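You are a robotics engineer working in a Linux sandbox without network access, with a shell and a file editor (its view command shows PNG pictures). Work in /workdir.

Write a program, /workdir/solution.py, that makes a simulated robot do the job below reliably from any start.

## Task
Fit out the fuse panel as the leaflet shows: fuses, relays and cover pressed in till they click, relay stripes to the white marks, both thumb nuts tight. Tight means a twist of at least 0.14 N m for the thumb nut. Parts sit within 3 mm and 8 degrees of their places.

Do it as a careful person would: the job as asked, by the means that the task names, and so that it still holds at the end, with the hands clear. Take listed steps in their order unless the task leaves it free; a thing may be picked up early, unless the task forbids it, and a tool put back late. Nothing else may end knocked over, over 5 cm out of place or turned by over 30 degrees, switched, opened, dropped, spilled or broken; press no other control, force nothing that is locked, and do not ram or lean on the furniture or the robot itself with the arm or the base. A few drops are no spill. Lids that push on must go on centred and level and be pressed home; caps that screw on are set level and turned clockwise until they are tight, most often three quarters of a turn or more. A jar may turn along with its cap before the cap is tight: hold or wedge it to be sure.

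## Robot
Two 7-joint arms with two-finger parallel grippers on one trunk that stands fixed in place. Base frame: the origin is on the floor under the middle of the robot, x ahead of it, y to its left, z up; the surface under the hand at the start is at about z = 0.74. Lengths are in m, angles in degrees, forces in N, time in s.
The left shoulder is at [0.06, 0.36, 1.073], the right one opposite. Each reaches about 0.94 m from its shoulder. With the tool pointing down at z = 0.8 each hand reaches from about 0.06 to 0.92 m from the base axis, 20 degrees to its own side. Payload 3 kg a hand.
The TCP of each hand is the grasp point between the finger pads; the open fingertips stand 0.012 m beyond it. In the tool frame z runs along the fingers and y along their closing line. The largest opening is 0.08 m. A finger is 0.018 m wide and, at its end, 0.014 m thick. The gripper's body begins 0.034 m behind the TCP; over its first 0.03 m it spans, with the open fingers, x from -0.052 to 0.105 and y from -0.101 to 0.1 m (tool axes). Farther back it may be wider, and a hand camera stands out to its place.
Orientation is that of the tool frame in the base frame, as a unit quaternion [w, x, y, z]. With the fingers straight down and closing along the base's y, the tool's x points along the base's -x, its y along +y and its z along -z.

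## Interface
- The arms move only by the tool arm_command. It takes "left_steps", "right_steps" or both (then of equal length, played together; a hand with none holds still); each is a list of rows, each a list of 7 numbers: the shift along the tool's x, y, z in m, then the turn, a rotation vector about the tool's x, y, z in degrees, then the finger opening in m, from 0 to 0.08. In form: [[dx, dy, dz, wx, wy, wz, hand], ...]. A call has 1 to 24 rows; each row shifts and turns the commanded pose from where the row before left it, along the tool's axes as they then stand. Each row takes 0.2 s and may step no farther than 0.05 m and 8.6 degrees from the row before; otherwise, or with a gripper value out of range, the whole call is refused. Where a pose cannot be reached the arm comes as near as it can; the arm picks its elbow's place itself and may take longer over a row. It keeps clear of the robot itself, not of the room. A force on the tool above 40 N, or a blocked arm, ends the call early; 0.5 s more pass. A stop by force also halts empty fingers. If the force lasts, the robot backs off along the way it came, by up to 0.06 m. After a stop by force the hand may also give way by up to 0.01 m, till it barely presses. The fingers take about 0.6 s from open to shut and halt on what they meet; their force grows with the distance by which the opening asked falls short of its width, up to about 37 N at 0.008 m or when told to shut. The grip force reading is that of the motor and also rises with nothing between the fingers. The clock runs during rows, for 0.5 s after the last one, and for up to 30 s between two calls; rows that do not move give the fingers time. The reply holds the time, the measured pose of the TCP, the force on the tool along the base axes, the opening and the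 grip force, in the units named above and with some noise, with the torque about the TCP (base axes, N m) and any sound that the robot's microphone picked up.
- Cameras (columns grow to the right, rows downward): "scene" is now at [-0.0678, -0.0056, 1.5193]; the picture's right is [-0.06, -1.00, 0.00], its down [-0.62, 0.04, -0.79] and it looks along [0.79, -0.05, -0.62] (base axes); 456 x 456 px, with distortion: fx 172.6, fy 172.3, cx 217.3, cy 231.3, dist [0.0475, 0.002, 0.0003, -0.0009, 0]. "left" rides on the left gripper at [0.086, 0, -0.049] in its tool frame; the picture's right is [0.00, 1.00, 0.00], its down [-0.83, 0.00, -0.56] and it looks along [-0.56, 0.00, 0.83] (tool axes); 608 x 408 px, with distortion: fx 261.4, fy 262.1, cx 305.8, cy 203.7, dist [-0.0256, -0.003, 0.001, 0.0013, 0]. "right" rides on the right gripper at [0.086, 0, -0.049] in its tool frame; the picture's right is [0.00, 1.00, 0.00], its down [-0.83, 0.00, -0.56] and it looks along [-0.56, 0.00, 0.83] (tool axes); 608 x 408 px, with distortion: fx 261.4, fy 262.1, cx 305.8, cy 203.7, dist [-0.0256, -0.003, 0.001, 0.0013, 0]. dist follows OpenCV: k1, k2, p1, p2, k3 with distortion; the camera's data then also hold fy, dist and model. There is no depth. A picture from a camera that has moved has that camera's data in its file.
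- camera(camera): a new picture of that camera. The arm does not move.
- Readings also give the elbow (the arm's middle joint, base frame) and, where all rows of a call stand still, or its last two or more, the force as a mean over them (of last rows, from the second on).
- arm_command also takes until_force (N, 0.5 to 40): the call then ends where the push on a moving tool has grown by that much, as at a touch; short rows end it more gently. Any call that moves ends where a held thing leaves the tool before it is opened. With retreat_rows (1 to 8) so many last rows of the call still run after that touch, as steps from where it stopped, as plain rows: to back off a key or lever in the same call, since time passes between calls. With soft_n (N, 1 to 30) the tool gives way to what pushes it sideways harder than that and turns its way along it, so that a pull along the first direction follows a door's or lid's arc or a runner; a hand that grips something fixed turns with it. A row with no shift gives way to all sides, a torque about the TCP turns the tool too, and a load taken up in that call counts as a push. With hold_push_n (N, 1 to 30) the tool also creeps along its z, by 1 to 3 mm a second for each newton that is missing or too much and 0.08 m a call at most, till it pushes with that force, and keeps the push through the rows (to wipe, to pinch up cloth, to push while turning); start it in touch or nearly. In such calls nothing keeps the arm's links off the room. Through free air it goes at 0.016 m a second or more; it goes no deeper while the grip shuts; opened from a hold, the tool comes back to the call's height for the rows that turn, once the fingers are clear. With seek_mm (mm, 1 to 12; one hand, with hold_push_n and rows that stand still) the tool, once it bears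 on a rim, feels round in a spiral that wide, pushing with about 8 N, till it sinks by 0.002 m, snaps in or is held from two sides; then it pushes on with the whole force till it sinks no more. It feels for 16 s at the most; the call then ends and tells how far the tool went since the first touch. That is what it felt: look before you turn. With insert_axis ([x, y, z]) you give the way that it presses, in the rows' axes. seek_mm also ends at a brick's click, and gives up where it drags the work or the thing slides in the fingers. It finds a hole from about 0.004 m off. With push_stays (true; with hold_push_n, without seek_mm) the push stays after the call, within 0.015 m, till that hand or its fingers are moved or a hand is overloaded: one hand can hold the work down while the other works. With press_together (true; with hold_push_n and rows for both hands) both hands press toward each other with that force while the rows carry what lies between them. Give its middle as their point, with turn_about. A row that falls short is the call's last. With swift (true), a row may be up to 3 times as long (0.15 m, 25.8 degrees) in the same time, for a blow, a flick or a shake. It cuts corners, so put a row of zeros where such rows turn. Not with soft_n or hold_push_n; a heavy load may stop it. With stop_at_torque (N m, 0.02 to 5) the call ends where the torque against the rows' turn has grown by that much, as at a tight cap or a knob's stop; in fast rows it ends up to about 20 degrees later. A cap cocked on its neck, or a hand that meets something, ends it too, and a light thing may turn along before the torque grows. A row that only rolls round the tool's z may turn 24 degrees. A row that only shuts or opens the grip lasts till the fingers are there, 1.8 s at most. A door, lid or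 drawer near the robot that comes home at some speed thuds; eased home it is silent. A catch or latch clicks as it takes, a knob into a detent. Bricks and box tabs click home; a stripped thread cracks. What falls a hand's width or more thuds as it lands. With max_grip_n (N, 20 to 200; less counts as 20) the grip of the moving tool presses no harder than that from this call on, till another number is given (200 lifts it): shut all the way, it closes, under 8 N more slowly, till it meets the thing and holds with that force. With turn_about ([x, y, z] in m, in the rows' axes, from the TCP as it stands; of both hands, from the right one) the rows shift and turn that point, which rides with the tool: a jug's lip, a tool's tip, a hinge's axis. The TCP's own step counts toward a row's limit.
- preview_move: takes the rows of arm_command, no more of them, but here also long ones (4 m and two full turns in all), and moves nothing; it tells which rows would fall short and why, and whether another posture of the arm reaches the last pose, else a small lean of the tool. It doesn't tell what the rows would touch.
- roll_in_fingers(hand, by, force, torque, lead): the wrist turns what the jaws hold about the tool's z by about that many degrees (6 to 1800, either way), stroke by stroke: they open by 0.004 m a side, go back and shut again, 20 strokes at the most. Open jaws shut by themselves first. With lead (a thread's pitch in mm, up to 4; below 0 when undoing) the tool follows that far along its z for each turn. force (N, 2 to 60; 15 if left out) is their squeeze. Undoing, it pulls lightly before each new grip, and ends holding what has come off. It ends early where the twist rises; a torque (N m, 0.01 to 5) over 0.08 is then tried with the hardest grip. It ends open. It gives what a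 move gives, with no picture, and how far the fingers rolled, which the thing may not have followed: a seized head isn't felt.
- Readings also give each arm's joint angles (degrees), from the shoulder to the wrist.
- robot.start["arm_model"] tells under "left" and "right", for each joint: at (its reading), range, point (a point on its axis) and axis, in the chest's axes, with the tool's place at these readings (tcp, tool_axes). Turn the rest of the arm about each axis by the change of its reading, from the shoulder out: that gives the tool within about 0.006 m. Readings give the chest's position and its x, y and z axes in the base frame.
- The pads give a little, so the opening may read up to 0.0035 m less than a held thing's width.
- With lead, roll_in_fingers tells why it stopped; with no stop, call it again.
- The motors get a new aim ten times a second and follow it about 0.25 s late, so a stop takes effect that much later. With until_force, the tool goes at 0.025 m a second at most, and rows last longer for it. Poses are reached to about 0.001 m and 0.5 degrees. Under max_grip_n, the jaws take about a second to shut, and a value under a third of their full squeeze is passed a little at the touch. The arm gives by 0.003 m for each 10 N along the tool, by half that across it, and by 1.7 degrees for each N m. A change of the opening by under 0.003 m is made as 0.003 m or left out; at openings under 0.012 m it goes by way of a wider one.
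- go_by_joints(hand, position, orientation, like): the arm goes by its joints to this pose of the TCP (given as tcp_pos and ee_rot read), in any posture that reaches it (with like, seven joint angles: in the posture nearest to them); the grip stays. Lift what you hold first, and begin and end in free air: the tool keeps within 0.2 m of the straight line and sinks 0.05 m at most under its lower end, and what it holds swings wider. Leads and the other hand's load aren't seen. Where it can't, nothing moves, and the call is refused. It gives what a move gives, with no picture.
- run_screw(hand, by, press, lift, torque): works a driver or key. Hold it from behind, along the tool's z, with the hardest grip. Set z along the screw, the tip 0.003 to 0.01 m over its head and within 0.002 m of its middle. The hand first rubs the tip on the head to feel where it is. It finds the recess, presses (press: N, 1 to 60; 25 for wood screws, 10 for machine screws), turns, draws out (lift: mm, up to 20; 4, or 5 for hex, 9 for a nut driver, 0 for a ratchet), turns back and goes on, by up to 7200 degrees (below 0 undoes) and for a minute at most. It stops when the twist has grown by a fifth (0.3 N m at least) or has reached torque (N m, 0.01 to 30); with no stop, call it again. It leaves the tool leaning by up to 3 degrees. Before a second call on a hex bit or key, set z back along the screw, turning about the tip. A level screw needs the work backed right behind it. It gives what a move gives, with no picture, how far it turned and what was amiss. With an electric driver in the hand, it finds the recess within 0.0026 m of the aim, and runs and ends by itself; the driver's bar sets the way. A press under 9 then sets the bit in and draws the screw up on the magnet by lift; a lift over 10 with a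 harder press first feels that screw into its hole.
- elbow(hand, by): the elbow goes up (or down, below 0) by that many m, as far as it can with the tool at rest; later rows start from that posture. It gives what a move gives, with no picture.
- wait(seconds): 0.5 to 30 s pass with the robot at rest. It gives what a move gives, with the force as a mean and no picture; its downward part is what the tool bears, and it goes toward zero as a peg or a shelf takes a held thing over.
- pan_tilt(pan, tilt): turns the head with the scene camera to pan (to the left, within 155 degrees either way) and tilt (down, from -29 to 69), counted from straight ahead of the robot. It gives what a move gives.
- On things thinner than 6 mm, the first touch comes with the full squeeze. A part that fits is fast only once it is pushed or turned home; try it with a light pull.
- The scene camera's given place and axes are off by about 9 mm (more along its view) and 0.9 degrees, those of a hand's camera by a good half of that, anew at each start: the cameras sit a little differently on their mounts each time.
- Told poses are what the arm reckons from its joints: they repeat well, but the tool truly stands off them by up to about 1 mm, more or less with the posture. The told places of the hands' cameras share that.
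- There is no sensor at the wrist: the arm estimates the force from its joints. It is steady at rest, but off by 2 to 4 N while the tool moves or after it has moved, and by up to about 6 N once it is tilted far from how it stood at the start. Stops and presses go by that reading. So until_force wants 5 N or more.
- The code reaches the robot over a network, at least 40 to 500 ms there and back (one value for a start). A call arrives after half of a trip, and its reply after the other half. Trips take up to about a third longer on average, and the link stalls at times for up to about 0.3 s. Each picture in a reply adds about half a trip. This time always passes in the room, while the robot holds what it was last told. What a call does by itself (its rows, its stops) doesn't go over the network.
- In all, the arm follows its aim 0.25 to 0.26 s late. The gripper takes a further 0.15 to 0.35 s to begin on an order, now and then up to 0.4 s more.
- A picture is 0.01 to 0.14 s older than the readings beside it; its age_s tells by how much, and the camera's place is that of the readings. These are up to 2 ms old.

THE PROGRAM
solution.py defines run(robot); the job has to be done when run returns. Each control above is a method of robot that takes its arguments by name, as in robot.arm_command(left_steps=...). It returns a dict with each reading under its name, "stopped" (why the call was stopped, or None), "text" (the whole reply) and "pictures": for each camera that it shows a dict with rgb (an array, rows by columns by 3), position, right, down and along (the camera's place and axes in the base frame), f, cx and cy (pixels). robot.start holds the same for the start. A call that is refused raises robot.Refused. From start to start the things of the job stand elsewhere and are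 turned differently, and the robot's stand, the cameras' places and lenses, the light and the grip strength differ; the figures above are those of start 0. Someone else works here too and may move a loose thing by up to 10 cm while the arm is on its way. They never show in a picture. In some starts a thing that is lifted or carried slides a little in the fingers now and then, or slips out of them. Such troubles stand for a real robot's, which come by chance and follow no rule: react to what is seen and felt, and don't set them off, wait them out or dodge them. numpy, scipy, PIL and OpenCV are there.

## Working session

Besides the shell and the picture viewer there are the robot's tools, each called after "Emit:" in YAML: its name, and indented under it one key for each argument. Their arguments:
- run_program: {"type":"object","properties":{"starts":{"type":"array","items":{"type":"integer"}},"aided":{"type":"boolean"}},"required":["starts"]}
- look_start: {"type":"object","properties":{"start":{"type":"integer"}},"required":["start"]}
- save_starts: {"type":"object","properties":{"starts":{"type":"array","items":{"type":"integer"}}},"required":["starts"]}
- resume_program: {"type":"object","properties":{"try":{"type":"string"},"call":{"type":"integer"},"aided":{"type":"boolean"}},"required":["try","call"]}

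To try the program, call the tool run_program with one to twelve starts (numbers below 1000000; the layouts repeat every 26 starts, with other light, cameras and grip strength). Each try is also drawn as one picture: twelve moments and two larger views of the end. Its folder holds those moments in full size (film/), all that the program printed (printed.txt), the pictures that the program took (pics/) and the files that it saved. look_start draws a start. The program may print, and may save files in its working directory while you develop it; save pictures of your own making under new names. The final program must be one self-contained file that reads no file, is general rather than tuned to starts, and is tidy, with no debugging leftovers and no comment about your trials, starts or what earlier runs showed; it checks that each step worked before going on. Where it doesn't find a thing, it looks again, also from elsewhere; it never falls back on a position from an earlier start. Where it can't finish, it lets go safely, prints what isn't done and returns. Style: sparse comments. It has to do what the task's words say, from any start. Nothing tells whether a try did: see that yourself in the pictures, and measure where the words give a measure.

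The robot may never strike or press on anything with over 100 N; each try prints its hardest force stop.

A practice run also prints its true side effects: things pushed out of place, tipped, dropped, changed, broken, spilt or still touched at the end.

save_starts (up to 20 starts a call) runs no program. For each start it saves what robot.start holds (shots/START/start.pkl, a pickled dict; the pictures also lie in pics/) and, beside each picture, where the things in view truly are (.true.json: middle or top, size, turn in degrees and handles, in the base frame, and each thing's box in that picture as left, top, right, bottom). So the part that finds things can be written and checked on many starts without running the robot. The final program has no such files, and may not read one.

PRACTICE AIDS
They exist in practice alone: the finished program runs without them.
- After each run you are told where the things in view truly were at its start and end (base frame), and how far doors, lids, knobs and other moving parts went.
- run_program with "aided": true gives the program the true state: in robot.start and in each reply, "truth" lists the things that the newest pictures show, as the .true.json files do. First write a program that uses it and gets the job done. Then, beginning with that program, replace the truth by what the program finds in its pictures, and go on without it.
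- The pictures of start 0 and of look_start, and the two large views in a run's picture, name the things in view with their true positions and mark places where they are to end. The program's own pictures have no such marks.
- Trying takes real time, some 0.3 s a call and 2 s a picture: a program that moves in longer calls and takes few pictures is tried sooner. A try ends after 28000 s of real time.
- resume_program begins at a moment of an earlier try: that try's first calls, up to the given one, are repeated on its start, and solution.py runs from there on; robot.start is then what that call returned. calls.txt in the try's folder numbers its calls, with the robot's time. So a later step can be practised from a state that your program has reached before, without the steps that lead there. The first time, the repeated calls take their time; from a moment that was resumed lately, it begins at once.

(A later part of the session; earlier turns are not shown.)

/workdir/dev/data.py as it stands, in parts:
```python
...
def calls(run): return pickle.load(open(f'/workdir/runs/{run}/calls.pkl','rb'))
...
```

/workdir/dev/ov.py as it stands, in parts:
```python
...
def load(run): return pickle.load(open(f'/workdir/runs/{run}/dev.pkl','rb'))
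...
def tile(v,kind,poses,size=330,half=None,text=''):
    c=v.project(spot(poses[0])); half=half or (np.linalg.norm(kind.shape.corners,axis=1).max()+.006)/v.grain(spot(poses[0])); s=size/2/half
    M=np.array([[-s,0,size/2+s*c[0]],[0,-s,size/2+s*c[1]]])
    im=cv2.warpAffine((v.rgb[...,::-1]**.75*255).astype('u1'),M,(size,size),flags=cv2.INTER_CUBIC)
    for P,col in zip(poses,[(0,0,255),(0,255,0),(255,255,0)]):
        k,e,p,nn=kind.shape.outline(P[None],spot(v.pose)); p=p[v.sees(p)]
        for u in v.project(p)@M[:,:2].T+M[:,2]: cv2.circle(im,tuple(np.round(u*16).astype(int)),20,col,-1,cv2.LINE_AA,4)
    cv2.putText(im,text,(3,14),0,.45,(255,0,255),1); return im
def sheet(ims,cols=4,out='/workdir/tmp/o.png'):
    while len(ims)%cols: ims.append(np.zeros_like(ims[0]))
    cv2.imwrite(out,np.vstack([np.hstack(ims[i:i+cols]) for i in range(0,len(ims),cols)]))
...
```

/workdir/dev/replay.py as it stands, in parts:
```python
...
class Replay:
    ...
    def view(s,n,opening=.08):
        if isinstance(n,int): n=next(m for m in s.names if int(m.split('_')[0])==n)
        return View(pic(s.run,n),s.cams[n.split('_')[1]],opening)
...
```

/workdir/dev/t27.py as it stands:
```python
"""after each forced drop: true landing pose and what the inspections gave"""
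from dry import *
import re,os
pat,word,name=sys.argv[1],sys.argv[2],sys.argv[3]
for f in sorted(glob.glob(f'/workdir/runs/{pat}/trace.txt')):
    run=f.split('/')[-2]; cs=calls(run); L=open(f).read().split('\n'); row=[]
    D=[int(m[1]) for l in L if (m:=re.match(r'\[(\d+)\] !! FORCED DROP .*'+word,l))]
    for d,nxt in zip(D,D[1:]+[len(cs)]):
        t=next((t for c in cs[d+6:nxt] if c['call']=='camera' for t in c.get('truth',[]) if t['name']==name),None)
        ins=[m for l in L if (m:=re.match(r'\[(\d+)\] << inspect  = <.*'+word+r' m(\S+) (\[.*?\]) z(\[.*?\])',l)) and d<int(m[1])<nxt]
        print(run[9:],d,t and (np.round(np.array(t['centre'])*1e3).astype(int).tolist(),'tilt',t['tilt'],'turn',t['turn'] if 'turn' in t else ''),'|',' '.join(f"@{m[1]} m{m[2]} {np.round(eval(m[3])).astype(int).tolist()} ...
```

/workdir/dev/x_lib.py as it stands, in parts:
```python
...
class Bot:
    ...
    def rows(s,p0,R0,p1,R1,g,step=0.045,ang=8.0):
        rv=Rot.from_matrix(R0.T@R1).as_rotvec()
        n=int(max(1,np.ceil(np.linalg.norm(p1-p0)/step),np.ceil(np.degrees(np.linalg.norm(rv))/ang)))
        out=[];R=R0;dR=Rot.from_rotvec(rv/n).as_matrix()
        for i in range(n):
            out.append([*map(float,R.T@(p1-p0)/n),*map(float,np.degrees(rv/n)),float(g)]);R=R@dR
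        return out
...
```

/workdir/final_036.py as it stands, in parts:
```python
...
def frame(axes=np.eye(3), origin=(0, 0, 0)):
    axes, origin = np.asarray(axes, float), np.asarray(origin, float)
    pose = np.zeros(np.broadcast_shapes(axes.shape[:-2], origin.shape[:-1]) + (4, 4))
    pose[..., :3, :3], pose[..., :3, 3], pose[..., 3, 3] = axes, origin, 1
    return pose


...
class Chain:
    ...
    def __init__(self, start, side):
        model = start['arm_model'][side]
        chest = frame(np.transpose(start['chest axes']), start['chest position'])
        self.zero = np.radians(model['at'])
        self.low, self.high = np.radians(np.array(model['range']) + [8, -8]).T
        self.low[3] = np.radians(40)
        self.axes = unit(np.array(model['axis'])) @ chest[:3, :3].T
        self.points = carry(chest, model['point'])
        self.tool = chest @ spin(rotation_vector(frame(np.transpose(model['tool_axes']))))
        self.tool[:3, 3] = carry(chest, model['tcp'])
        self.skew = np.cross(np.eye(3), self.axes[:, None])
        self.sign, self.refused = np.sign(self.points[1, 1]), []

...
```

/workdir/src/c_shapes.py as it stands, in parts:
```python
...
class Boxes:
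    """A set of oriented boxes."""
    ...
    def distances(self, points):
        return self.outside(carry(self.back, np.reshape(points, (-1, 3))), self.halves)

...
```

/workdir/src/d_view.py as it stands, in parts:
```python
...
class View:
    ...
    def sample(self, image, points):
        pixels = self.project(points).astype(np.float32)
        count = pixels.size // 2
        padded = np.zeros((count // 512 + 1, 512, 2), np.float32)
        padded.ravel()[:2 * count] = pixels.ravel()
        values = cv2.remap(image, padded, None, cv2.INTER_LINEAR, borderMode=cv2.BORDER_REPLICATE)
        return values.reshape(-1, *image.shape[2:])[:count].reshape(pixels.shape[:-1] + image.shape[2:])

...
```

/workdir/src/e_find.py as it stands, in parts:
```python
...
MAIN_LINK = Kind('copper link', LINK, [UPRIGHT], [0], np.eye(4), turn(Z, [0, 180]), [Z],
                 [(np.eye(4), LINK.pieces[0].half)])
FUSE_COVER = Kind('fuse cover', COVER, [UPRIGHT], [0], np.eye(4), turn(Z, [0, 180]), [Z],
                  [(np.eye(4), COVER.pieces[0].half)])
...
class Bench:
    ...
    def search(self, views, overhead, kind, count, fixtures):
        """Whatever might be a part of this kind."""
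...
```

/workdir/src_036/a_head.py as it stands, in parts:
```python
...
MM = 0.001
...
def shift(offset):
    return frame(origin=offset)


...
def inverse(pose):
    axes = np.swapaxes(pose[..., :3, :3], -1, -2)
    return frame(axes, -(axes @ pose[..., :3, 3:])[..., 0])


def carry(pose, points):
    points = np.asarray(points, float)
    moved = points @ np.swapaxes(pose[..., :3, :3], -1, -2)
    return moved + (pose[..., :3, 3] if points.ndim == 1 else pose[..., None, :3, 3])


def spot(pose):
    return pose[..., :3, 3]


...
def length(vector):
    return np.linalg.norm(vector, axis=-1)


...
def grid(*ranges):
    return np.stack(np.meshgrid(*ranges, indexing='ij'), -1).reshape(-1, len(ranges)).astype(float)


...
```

```bash
cd /workdir; sed -n 955,975p runs/037_start147/calls.txt | cut -c1-220; dev/py dev/t27.py '039*' link 'copper link' | cut -c1-150; cat > dev/t28.py <<'E'
from dry import *
ims=[]
for run,d in (('11',428),('11',462),('11',526),('17',354),('17',430),('23',617),('7',657),('13',745),('20',463),('23',449),('8',534),('8',664)):
    run='039_start'+run; S,V=load(run); cs=calls(run)
    n=[c['n'] for c in cs[d:] if 'n' in c][0]
    im=(pic(run,n)['rgb'][::-1,::-1,::-1]).copy(); im=cv2.resize(im,None,fx=.66,fy=.66,interpolation=cv2.INTER_AREA); cv2.putText(im,f'{run} {d}',(3,14),0,.5,(255,0,255),1); ims.append(im)
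sheet(ims,4)
E
dev/py dev/t28.py
```

```text
955 1795.5 s go_by_joints
956 1796.5 s arm_command
957 1796.8 s camera
958 1799.4 s go_by_joints
959 1802.3 s go_by_joints
960 1803.3 s arm_command
961 1803.5 s camera
962 1805.6 s go_by_joints
963 1806.5 s arm_command
964 1806.8 s camera
965 1811.2 s go_by_joints
966 1812.2 s arm_command
967 1812.4 s camera
968 1832.0 s go_by_joints
969 1832.9 s arm_command
970 1833.1 s camera
971 1836.4 s go_by_joints
972 1837.4 s arm_command
973 1837.6 s camera
974 1842.2 s go_by_joints
975 1843.7 s arm_command
11 111 ([574, -113, 744], 'tilt', 4, 'turn', '') | @128 m1.68 [573, -112, 744] t0 1
11 147 ([513, -98, 741], 'tilt', 0, 'turn', '') | @164 m1.68 [512, -99, 742] t0 @186 m1.73 [537, -122, 742] t0 2
11 205 ([595, -136, 741], 'tilt', 180, 'turn', '') | @222 m1.49 [594, -136, 742] t0 @258 m1.78 [594, -136, 742] t0 3
11 299 ([535, -115, 741], 'tilt', 180, 'turn', '') | @316 m1.73 [534, -115, 742] t0 @338 m1.73 [566, -171, 742] t0 2
13 109 ([610, -129, 759], 'tilt', 0, 'turn', '') | @126 m1.77 [611, -128, 759] t0 @154 m1.81 [571, -130, 741] t0 3
13 195 ([627, -196, 744], 'tilt', 176, 'turn', '') | @212 m1.45 [628, -194, 741] t0 1
13 231 ([636, -166, 744], 'tilt', 176, 'turn', '') | @248 m1.75 [636, -164, 743] t0 @270 m1.72 [621, -179, 741] t0 2
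13 290 ([690, -236, 745], 'tilt', 180, 'turn', '') | @307 m1.08 [691, -235, 745] t0 @329 m1.28 [696, -248, 745] t0 13
17 155 ([655, -174, 759], 'tilt', 180, 'turn', '') | @172 m1.22 [654, -174, 760] t0 @204 m1.24 [654, -173, 760] t0 2
17 223 ([608, -121, 744], 'tilt', 165, 'turn', '') | @240 m1.73 [607, -120, 744] t14 @262 m1.20 [540, -119, 741] t0 2
17 281 ([626, -183, 757], 'tilt', 177, 'turn', '') | @298 m1.59 [625, -183, 760] t8 1
20 108 ([613, -224, 744], 'tilt', 7, 'turn', '') | @125 m0.66 [613, -223, 744] t8 @147 m0.80 [626, -226, 744] t0 3
20 188 ([614, -189, 759], 'tilt', 0, 'turn', '') | @205 m1.09 [614, -188, 760] t0 @225 m1.04 [614, -188, 760] t0 3
20 274 ([689, -107, 772], 'tilt', 18, 'turn', '') | @291 m1.57 [689, -107, 773] t22 @313 m1.54 [683, -117, 771] t16 4
20 390 ([664, -167, 797], 'tilt', 180, 'turn', '') | @407 m1.34 [536, -252, 741] t0 1
23 158 ([505, -164, 741], 'tilt', 0, 'turn', '') | @175 m1.88 [505, -162, 741] t0 1
23 193 ([553, -112, 741], 'tilt', 0, 'turn', '') | @210 m1.81 [553, -110, 741] t0 @236 m1.90 [502, -28, 741] t0 2
23 255 ([475, -91, 745], 'tilt', 175, 'turn', '') | @272 m1.70 [475, -90, 745] t8 1
23 291 ([678, -144, 741], 'tilt', 0, 'turn', '') | @308 m1.75 [678, -142, 741] t0 @330 m1.71 [646, -134, 741] t0 4
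3 108 ([610, -191, 747], 'tilt', 177, 'turn', '') | @125 m0.71 [610, -192, 748] t0 @155 m1.62 [424, 107, 741] t0 3
3 193 ([657, -268, 745], 'tilt', 0, 'turn', '') | @269 m1.19 [657, -269, 745] t0 @291 m0.75 [638, -339, 745] t0 16
7 131 ([619, -253, 741], 'tilt', 0, 'turn', '') | @148 m2.00 [619, -253, 741] t0 @170 m2.02 [620, -211, 741] t0 3
7 219 None | @236 m1.82 [466, -138, 741] t0 1
7 254 ([672, -44, 759], 'tilt', 180, 'turn', '') | @271 m1.70 [672, -43, 760] t0 @292 m1.45 [666, -63, 760] t0 6
7 412 ([551, -228, 745], 'tilt', 160, 'turn', '') | @429 m1.73 [552, -228, 744] t18 @457 m1.88 [550, -227, 741] t0 6
8 109 ([508, -290, 741], 'tilt', 0, 'turn', '') | @126 m1.84 [508, -290, 742] t0 @148 m1.80 [466, -278, 742] t0 5
8 233 ([654, -130, 761], 'tilt', 172, 'turn', '') | @250 m1.42 [654, -130, 763] t0 @272 m0.52 [615, -140, 760] t0 3
8 313 ([633, -245, 744], 'tilt', 166, 'turn', '') | @330 m1.66 [633, -245, 744] t11 @362 m1.84 [449, -14, 742] t0 4
8 424 ([630, -238, 741], 'tilt', 0, 'turn', '') | @441 m1.21 [629, -238, 742] t0 1
```

View /workdir/tmp/o.png

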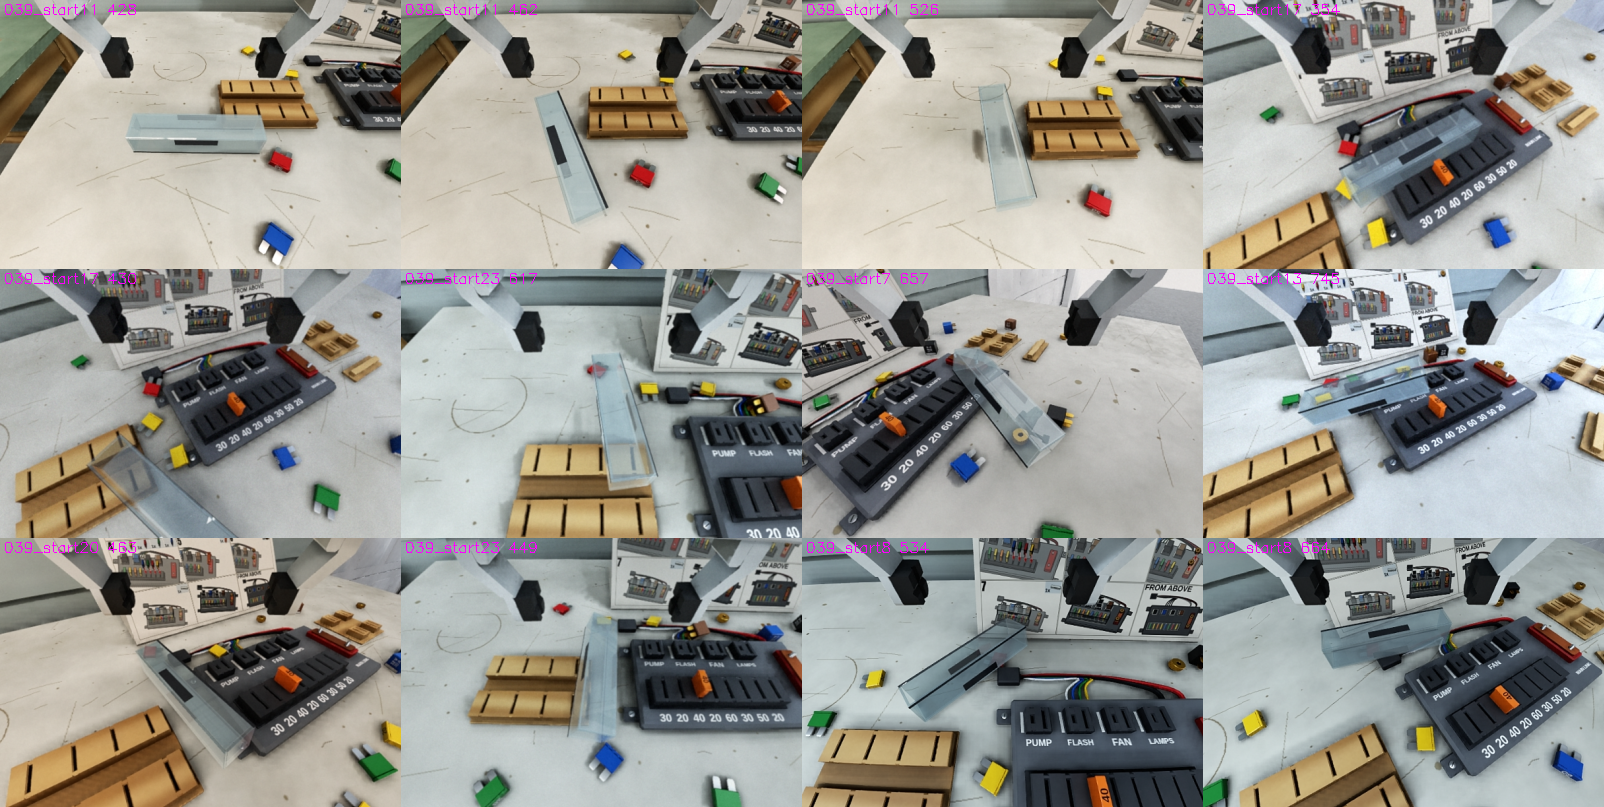

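```bash
cd /workdir; cat > tmp/c.py <<'E'
import glob,os,json,numpy as np
for r in sorted(glob.glob('/workdir/runs/02[67]_*')+glob.glob('/workdir/runs/03[367]_*')):
    fs=sorted(glob.glob(r+'/pics/*t.json'),key=lambda f:int(f.split('/')[-1].split('_')[0])); n=[int(f.split('/')[-1].split('_')[0]) for f in fs]
    gaps=[i for i in range(len(n)-1) if n[i+1]-n[i]>55]
    print(os.path.basename(r)[1:3]+'/'+r[-3:],[b-a for a,b in zip(gaps,gaps[1:]+[len(n)-1])],end='; ')
E
python3 tmp/c.py; cat > dev/t29.py <<'E'
from dry import *
ims=[]
for run,call in (('039_start11',445),('039_start11',479),('039_start11',543),('039_start17',371)):
    S,V=load(run); cs=calls(run); idx={c['n']:i for i,c in enumerate(cs) if 'n' in c}
    for x in V:
        if x[0]=='inspect' and call-6<idx[x[1]]<=call: ims.append(tile(view(run,x[1],S),FUSE_COVER,[x[5]@shift([1,0,0])][:0]+[x[5]],size=400,text=f'{run} {call}'))
sheet(ims,4)
# unwrap the side of an upright cover
run='039_start11'; S,V=load(run); cs=calls(run); idx={c['n']:i for i,c in enumerate(cs) if 'n' in c}; rows=[]
for x in V:
    if x[0]=='inspect' and x[4]=='fuse cover' and idx[x[1]]<=445:
        v=view(run,x[1],S); side=np.sign(carry(inverse(x[5]),spot(v.pose))[1])
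        pts=carry(x[5],grid(np.arange(-26,26,.25),[side*23],np.arange(-105,105,.25))[:,::-1]*MM).reshape(208,840,3)
        im=np.uint8(255*v.sample(v.rgb,pts)[...,::-1]**.75).copy()
        for z in(-20,-10,0,10,20): im[int((z+26)*4),::6]=(0,0,255)
        for xx in(-96.5,-25,0,25,96.5): im[::6,int((xx+105)*4)]=(0,0,255)
        rows.append(im)
sheet(rows,2,'/workdir/tmp/u.png')
E
dev/py dev/t29.py
```

```text
26/105 [4, 4]; 26/106 [4, 7]; 26/116 [4, 5]; 26/118 [4, 4]; 26/119 [4, 7]; 26/124 [4, 4]; 26/125 [100, 4, 4]; 26/128 [4, 4]; 26/129 [4, 4]; 27/104 [4, 4]; 27/110 [4, 4]; 27/111 [4, 7]; 27/112 [4, 4]; 27/114 [4, 5]; 27/121 [4, 4]; 27/122 [7, 4]; 27/123 [4, 9]; 27/127 [4, 4]; 33/107 [9, 4]; 33/108 [4, 4]; 33/109 [7, 4]; 33/113 [4, 4]; 33/115 [4, 5]; 33/117 [4, 5]; 33/120 [4, 42]; 33/126 [4, 7]; 33/137 [6, 27]; 36/130 [3, 6, 4, 2, 2]; 36/131 [6, 4, 2, 2]; 36/132 [6, 4, 2, 3, 3, 2]; 36/133 [6, 4, 2, 2]; 36/134 [6, 4, 2, 2]; 36/135 [6, 7, 2, 2]; 36/136 [6, 4, 2, 5, 3, 34, 2]; 36/138 [5, 2, 6, 12, 2, 3]; 36/163 [6, 4, 2, 3, 2]; 37/139 [3, 7, 4, 2, 6]; 37/140 [9, 4, 2, 3]; 37/141 [6, 4, 2, 5, 2]; 37/142 [6, 4, 2, 12]; 37/143 [6, 4, 2, 3]; 37/144 [6, 4, 2, 2]; 37/145 [6, 4, 2, 3, 2]; 37/146 [6, 4, 2, 3]; 37/147 [5, 29, 46]; 
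```

View /workdir/tmp/o.png

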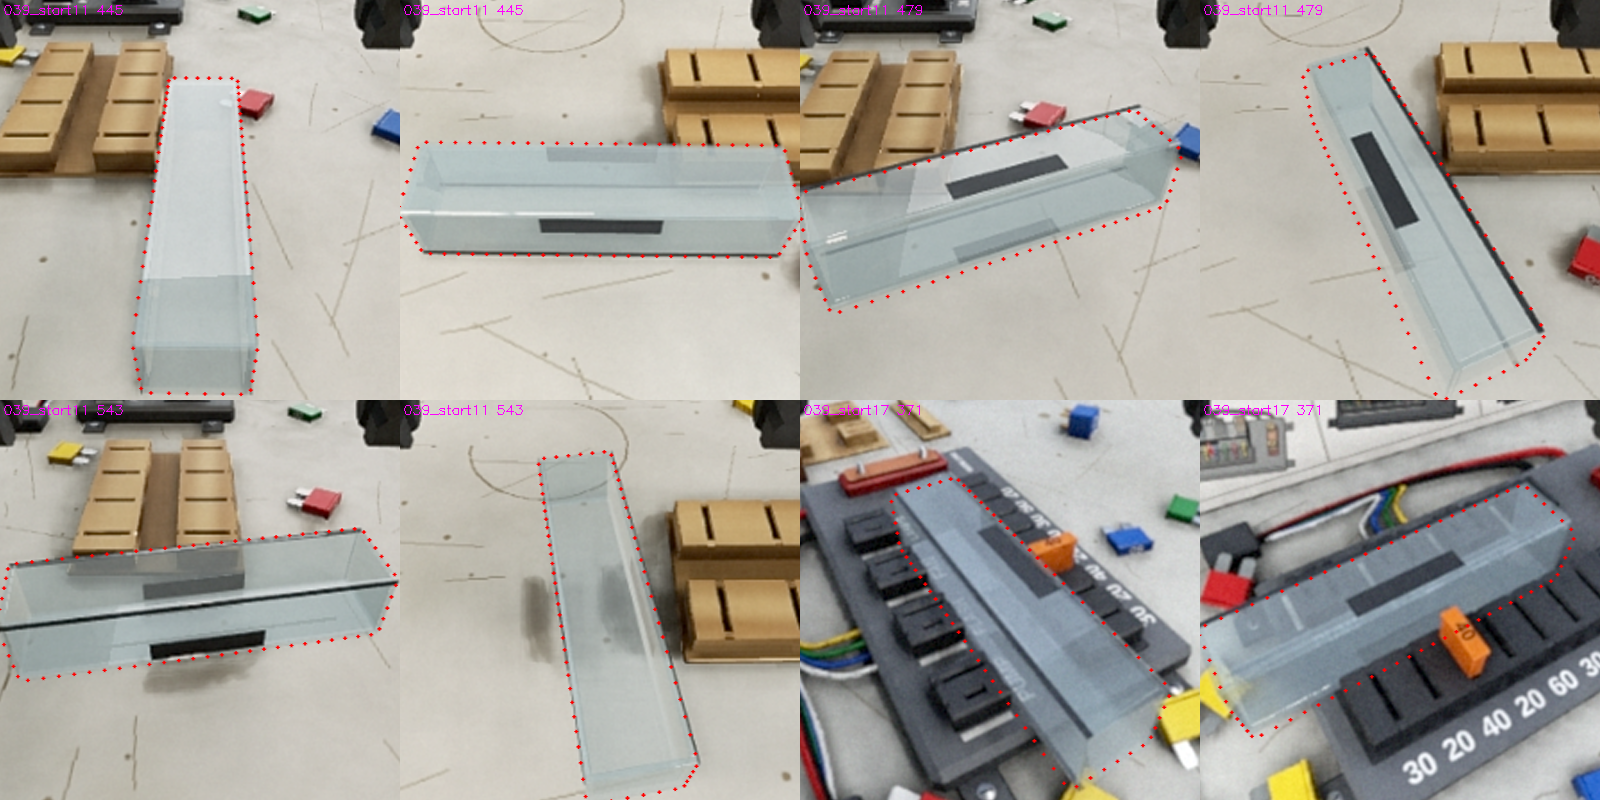

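View /workdir/tmp/u.png

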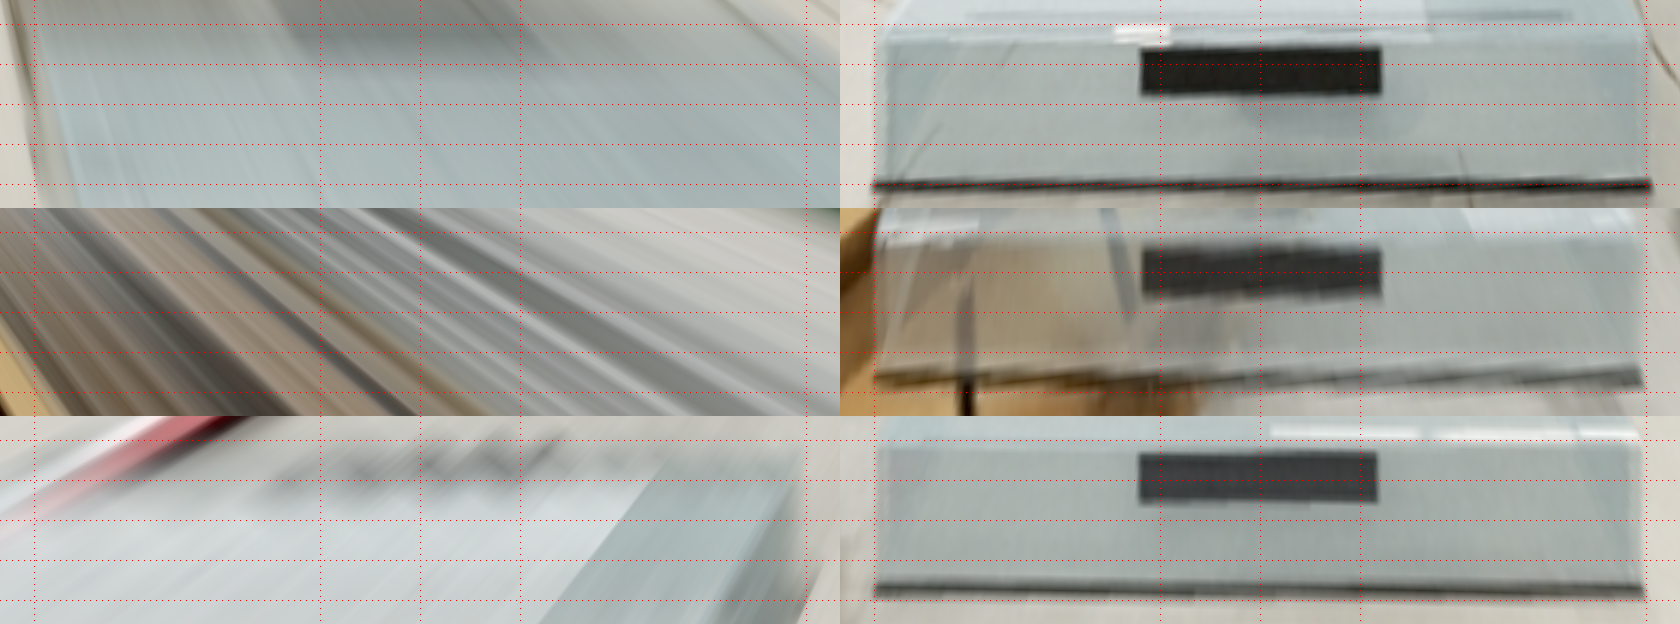

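```bash
cd /workdir; cat > tmp/c.py <<'E'
import sys,json,glob,numpy as np,os
sys.path.insert(0,'/workdir')
from final_036 import *
mount=frame(np.c_[[0,1,0],[-.8268,0,-.5625],[-.5625,0,.8268]],[.086,0,-.049])
for r,k in(('036_start132',10),('036_start136',46),('036_start163',7),('037_start141',9),('037_start145',7),('036_start138',23),('033_start120',42)):
    fs=sorted(glob.glob(f'/workdir/runs/{r}/pics/*t.json'),key=lambda f:int(f.split('/')[-1].split('_')[0]))[-k:]; row=[]
    for f in fs:
        j=json.load(open(f)); cam=frame(np.c_[j['right'],j['down'],j['along']],j['position']); tool=cam@inverse(mount); p=spot(tool)
        if p[2]>.95: row.append('.'); continue
        if p[2]>.875: p=spot(cam)+cam[:3,2]*(.76-spot(cam)[2])/cam[2,2]
        row.append(f"{f.split('/')[-1][:-5].replace('_right','r').replace('_left','l')}{'@' if spot(tool)[2]>.875 else ':'}{p[0]*1e3:.0f},{p[1]*1e3:.0f}")
    print(r,' '.join(row))
E
python3 tmp/c.py
```

```text
036_start132 1154l@937,325 1157l@924,333 1241l:893,344 1247l@937,325 1250l@924,335 1332l:864,352 1350l@458,-73 1353l@451,-59 1433r:460,-85 1443r:631,2
036_start136 1040l@864,345 1044l@858,348 1124l:872,359 1136l@866,346 1139l@859,339 1142l@851,346 1145l@859,343 1226l:890,373 1244l@410,33 1247l@405,28 1325r:437,27 1336r:630,54 1343r:630,54 1350r:630,53 1357r:631,53 1364r:630,52 1371r:631,53 1378r:630,52 1385r:630,53 1392r:630,52 1399r:630,52 1406r:630,52 1422l@434,-3 1425l@434,4 . . . . . . . . . . . . 1469l@674,46 . 1475l@680,40 1479r@680,34 . 1485r@671,49 1489l@433,-2 1492l@436,6 1572l:461,0 1582l:629,97
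036_start163 1157l@925,300 1160l@933,306 1242l:846,286 1260r@406,38 1263r@397,35 1344r:424,21 1354r:628,5
037_start141 1138l@589,503 1141l@596,491 1220l:575,499 1232l@649,352 1236l@646,359 1239l@604,467 1242l@605,454 1321l:590,464 1331l:631,97
037_start145 1316l@873,357 1319l@876,355 1399l:876,357 1417l@454,-1 1420l@446,-0 1498r:441,-15 1508r:631,53
036_start138 1079r:507,-237 1089r:663,-166 1102r:767,-193 1105r:803,-209 1110r:803,-193 1120r:638,-167 1205r:750,-447 1208r:713,-432 1212r:749,-431 1224r@751,-364 1227r@746,-362 1230r:743,-404 1233r:706,-388 1237r:742,-406 1254r:455,-16 1257r:495,-19 1261r:458,0 1271r:690,-166 1358l@871,195 1361l@872,196 1443l:840,198 1455l:630,1 1462l:630,-0
033_start120 979l@859,384 982l@859,383 . . . . . . . . . . . . 1026l@680,-7 . 1032l@680,-6 1036r@678,-8 1039r@680,-8 1042r@680,-4 1046l@857,385 1049l@858,383 . . . . . . . . . . 1087l@680,-6 . 1093l@681,-4 1097r@678,-7 1100r@681,-8 1103r@679,-3 1107l@857,385 1110l@858,384 1115l:846,366 1126l:630,46
```

```bash
cd /workdir; grep -h "real" runs/039_*/trace.txt runs/038_start14/trace.txt | tr '\n' ' '; cat > dev/t30.py <<'E'
from dry import *
import re,os
for f in sorted(glob.glob('/workdir/runs/0[23]*/trace.txt')):
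    run=f.split('/')[-2]; L=open(f).read().split('\n')
    if run[:3] in('020','021','023','024') or not any('>> drag' in l for l in L): continue
    try: S=load(run)[0]; cs=calls(run)
    except Exception: continue
    st=Boxes(*S[0]['stands']); row=[]; score=None
    for l in L:
        if m:=re.search(r'grasp (?:G\(s(\S+)|None)',l): score=m[1]
        if m:=re.match(r'\[(\d+)\] >> drag <(.*?) m\S+ (\[.*?\]).*> (\[.*?\])',l):
            p=np.array(eval(m[3]))*MM; d=st.distances(p*[1,1,0]+[0,0,.742])[:,0]
            if d.min()<.005:
                i=[0,3,8][int(np.searchsorted([3,8],d.argmin(),'right'))]; tt=[(k,t) for k,c in enumerate(cs) for t in c.get('truth',[]) if ('holder' in t['name'] or 'rest' in t['name']) and length((t['centre']-spot(st.poses[i]))[:2])<.1]
                nx=next((t for k,t in tt if k>int(m[1])+8 and cs[k]['call']=='camera'),None)
                row.append(f"{m[2].split()[-1]}@{m[1]} s{score} way{length(np.array(eval(m[4]))):.0f} stand{i}"+(f" off{length((nx['centre']-spot(st.poses[i]))[:2])*1e3:.0f}" if nx else ''))
    if row: print(run,'; '.join(row))
run='039_start11'; S,V=load(run); cs=calls(run); idx={c['n']:i for i,c in enumerate(cs) if 'n' in c}
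sheet([tile(view(run,x[1],S),MAIN_LINK,[x[5],x[5]][:1],size=380,text=str(idx[x[1]])) for x in V if x[0]=='inspect' and (158<idx[x[1]]<=164 or 216<idx[x[1]]<=222)],4)
E
dev/py dev/t30.py
```

```text
[2004] real 3073 cpu 123 [922] real 1571 cpu 220 [611] real 1126 cpu 103 [1222] real 1771 cpu 183 [799] real 1342 cpu 134 [700] real 1270 cpu 97 [885] real 1637 cpu 259 [950] real 1577 cpu 156 [704] real 2071 cpu 486 038_start14 nut@150 s-1.3 way75 stand0 off1; nut@170 s-0.4 way75 stand0 off2
038_start2 nut@76 s-2.3 way65 stand3 off1
038_start20 nut@164 s-3.0 way75 stand0 off1
038_start23 nut@150 s-2.9 way75 stand3 off2
038_start5 nut@126 s0.4 way65 stand3 off9
039_start13 link@314 s-4.6 way15 stand3 off7; link@336 s-1.1 way75 stand3 off74
039_start3 link@276 s-5.3 way75 stand3 off69
```

View /workdir/tmp/o.png

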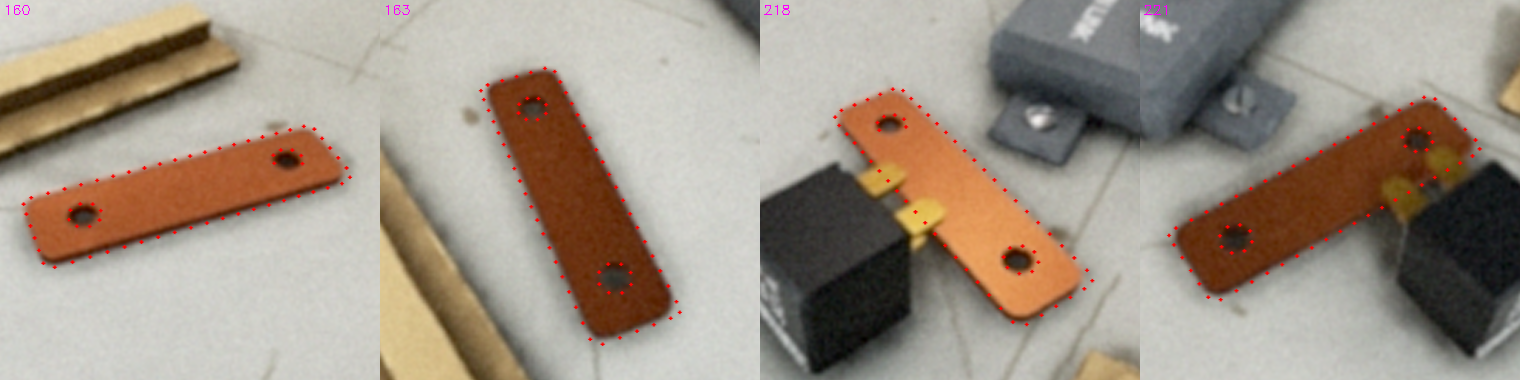

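```bash
cd /workdir; ls; wc -l src/*.py
```

```text
dev
final_026.py
final_033.py
final_036.py
pics
runs
shots
solution.py
src
src_022
src_025
src_026
src_033
src_036
start0
tmp
   104 src/a_head.py
   158 src/b_arm.py
   237 src/c_shapes.py
   363 src/d_view.py
   294 src/e_find.py
   354 src/f_plan.py
   536 src/g_job.py
  2046 total
```

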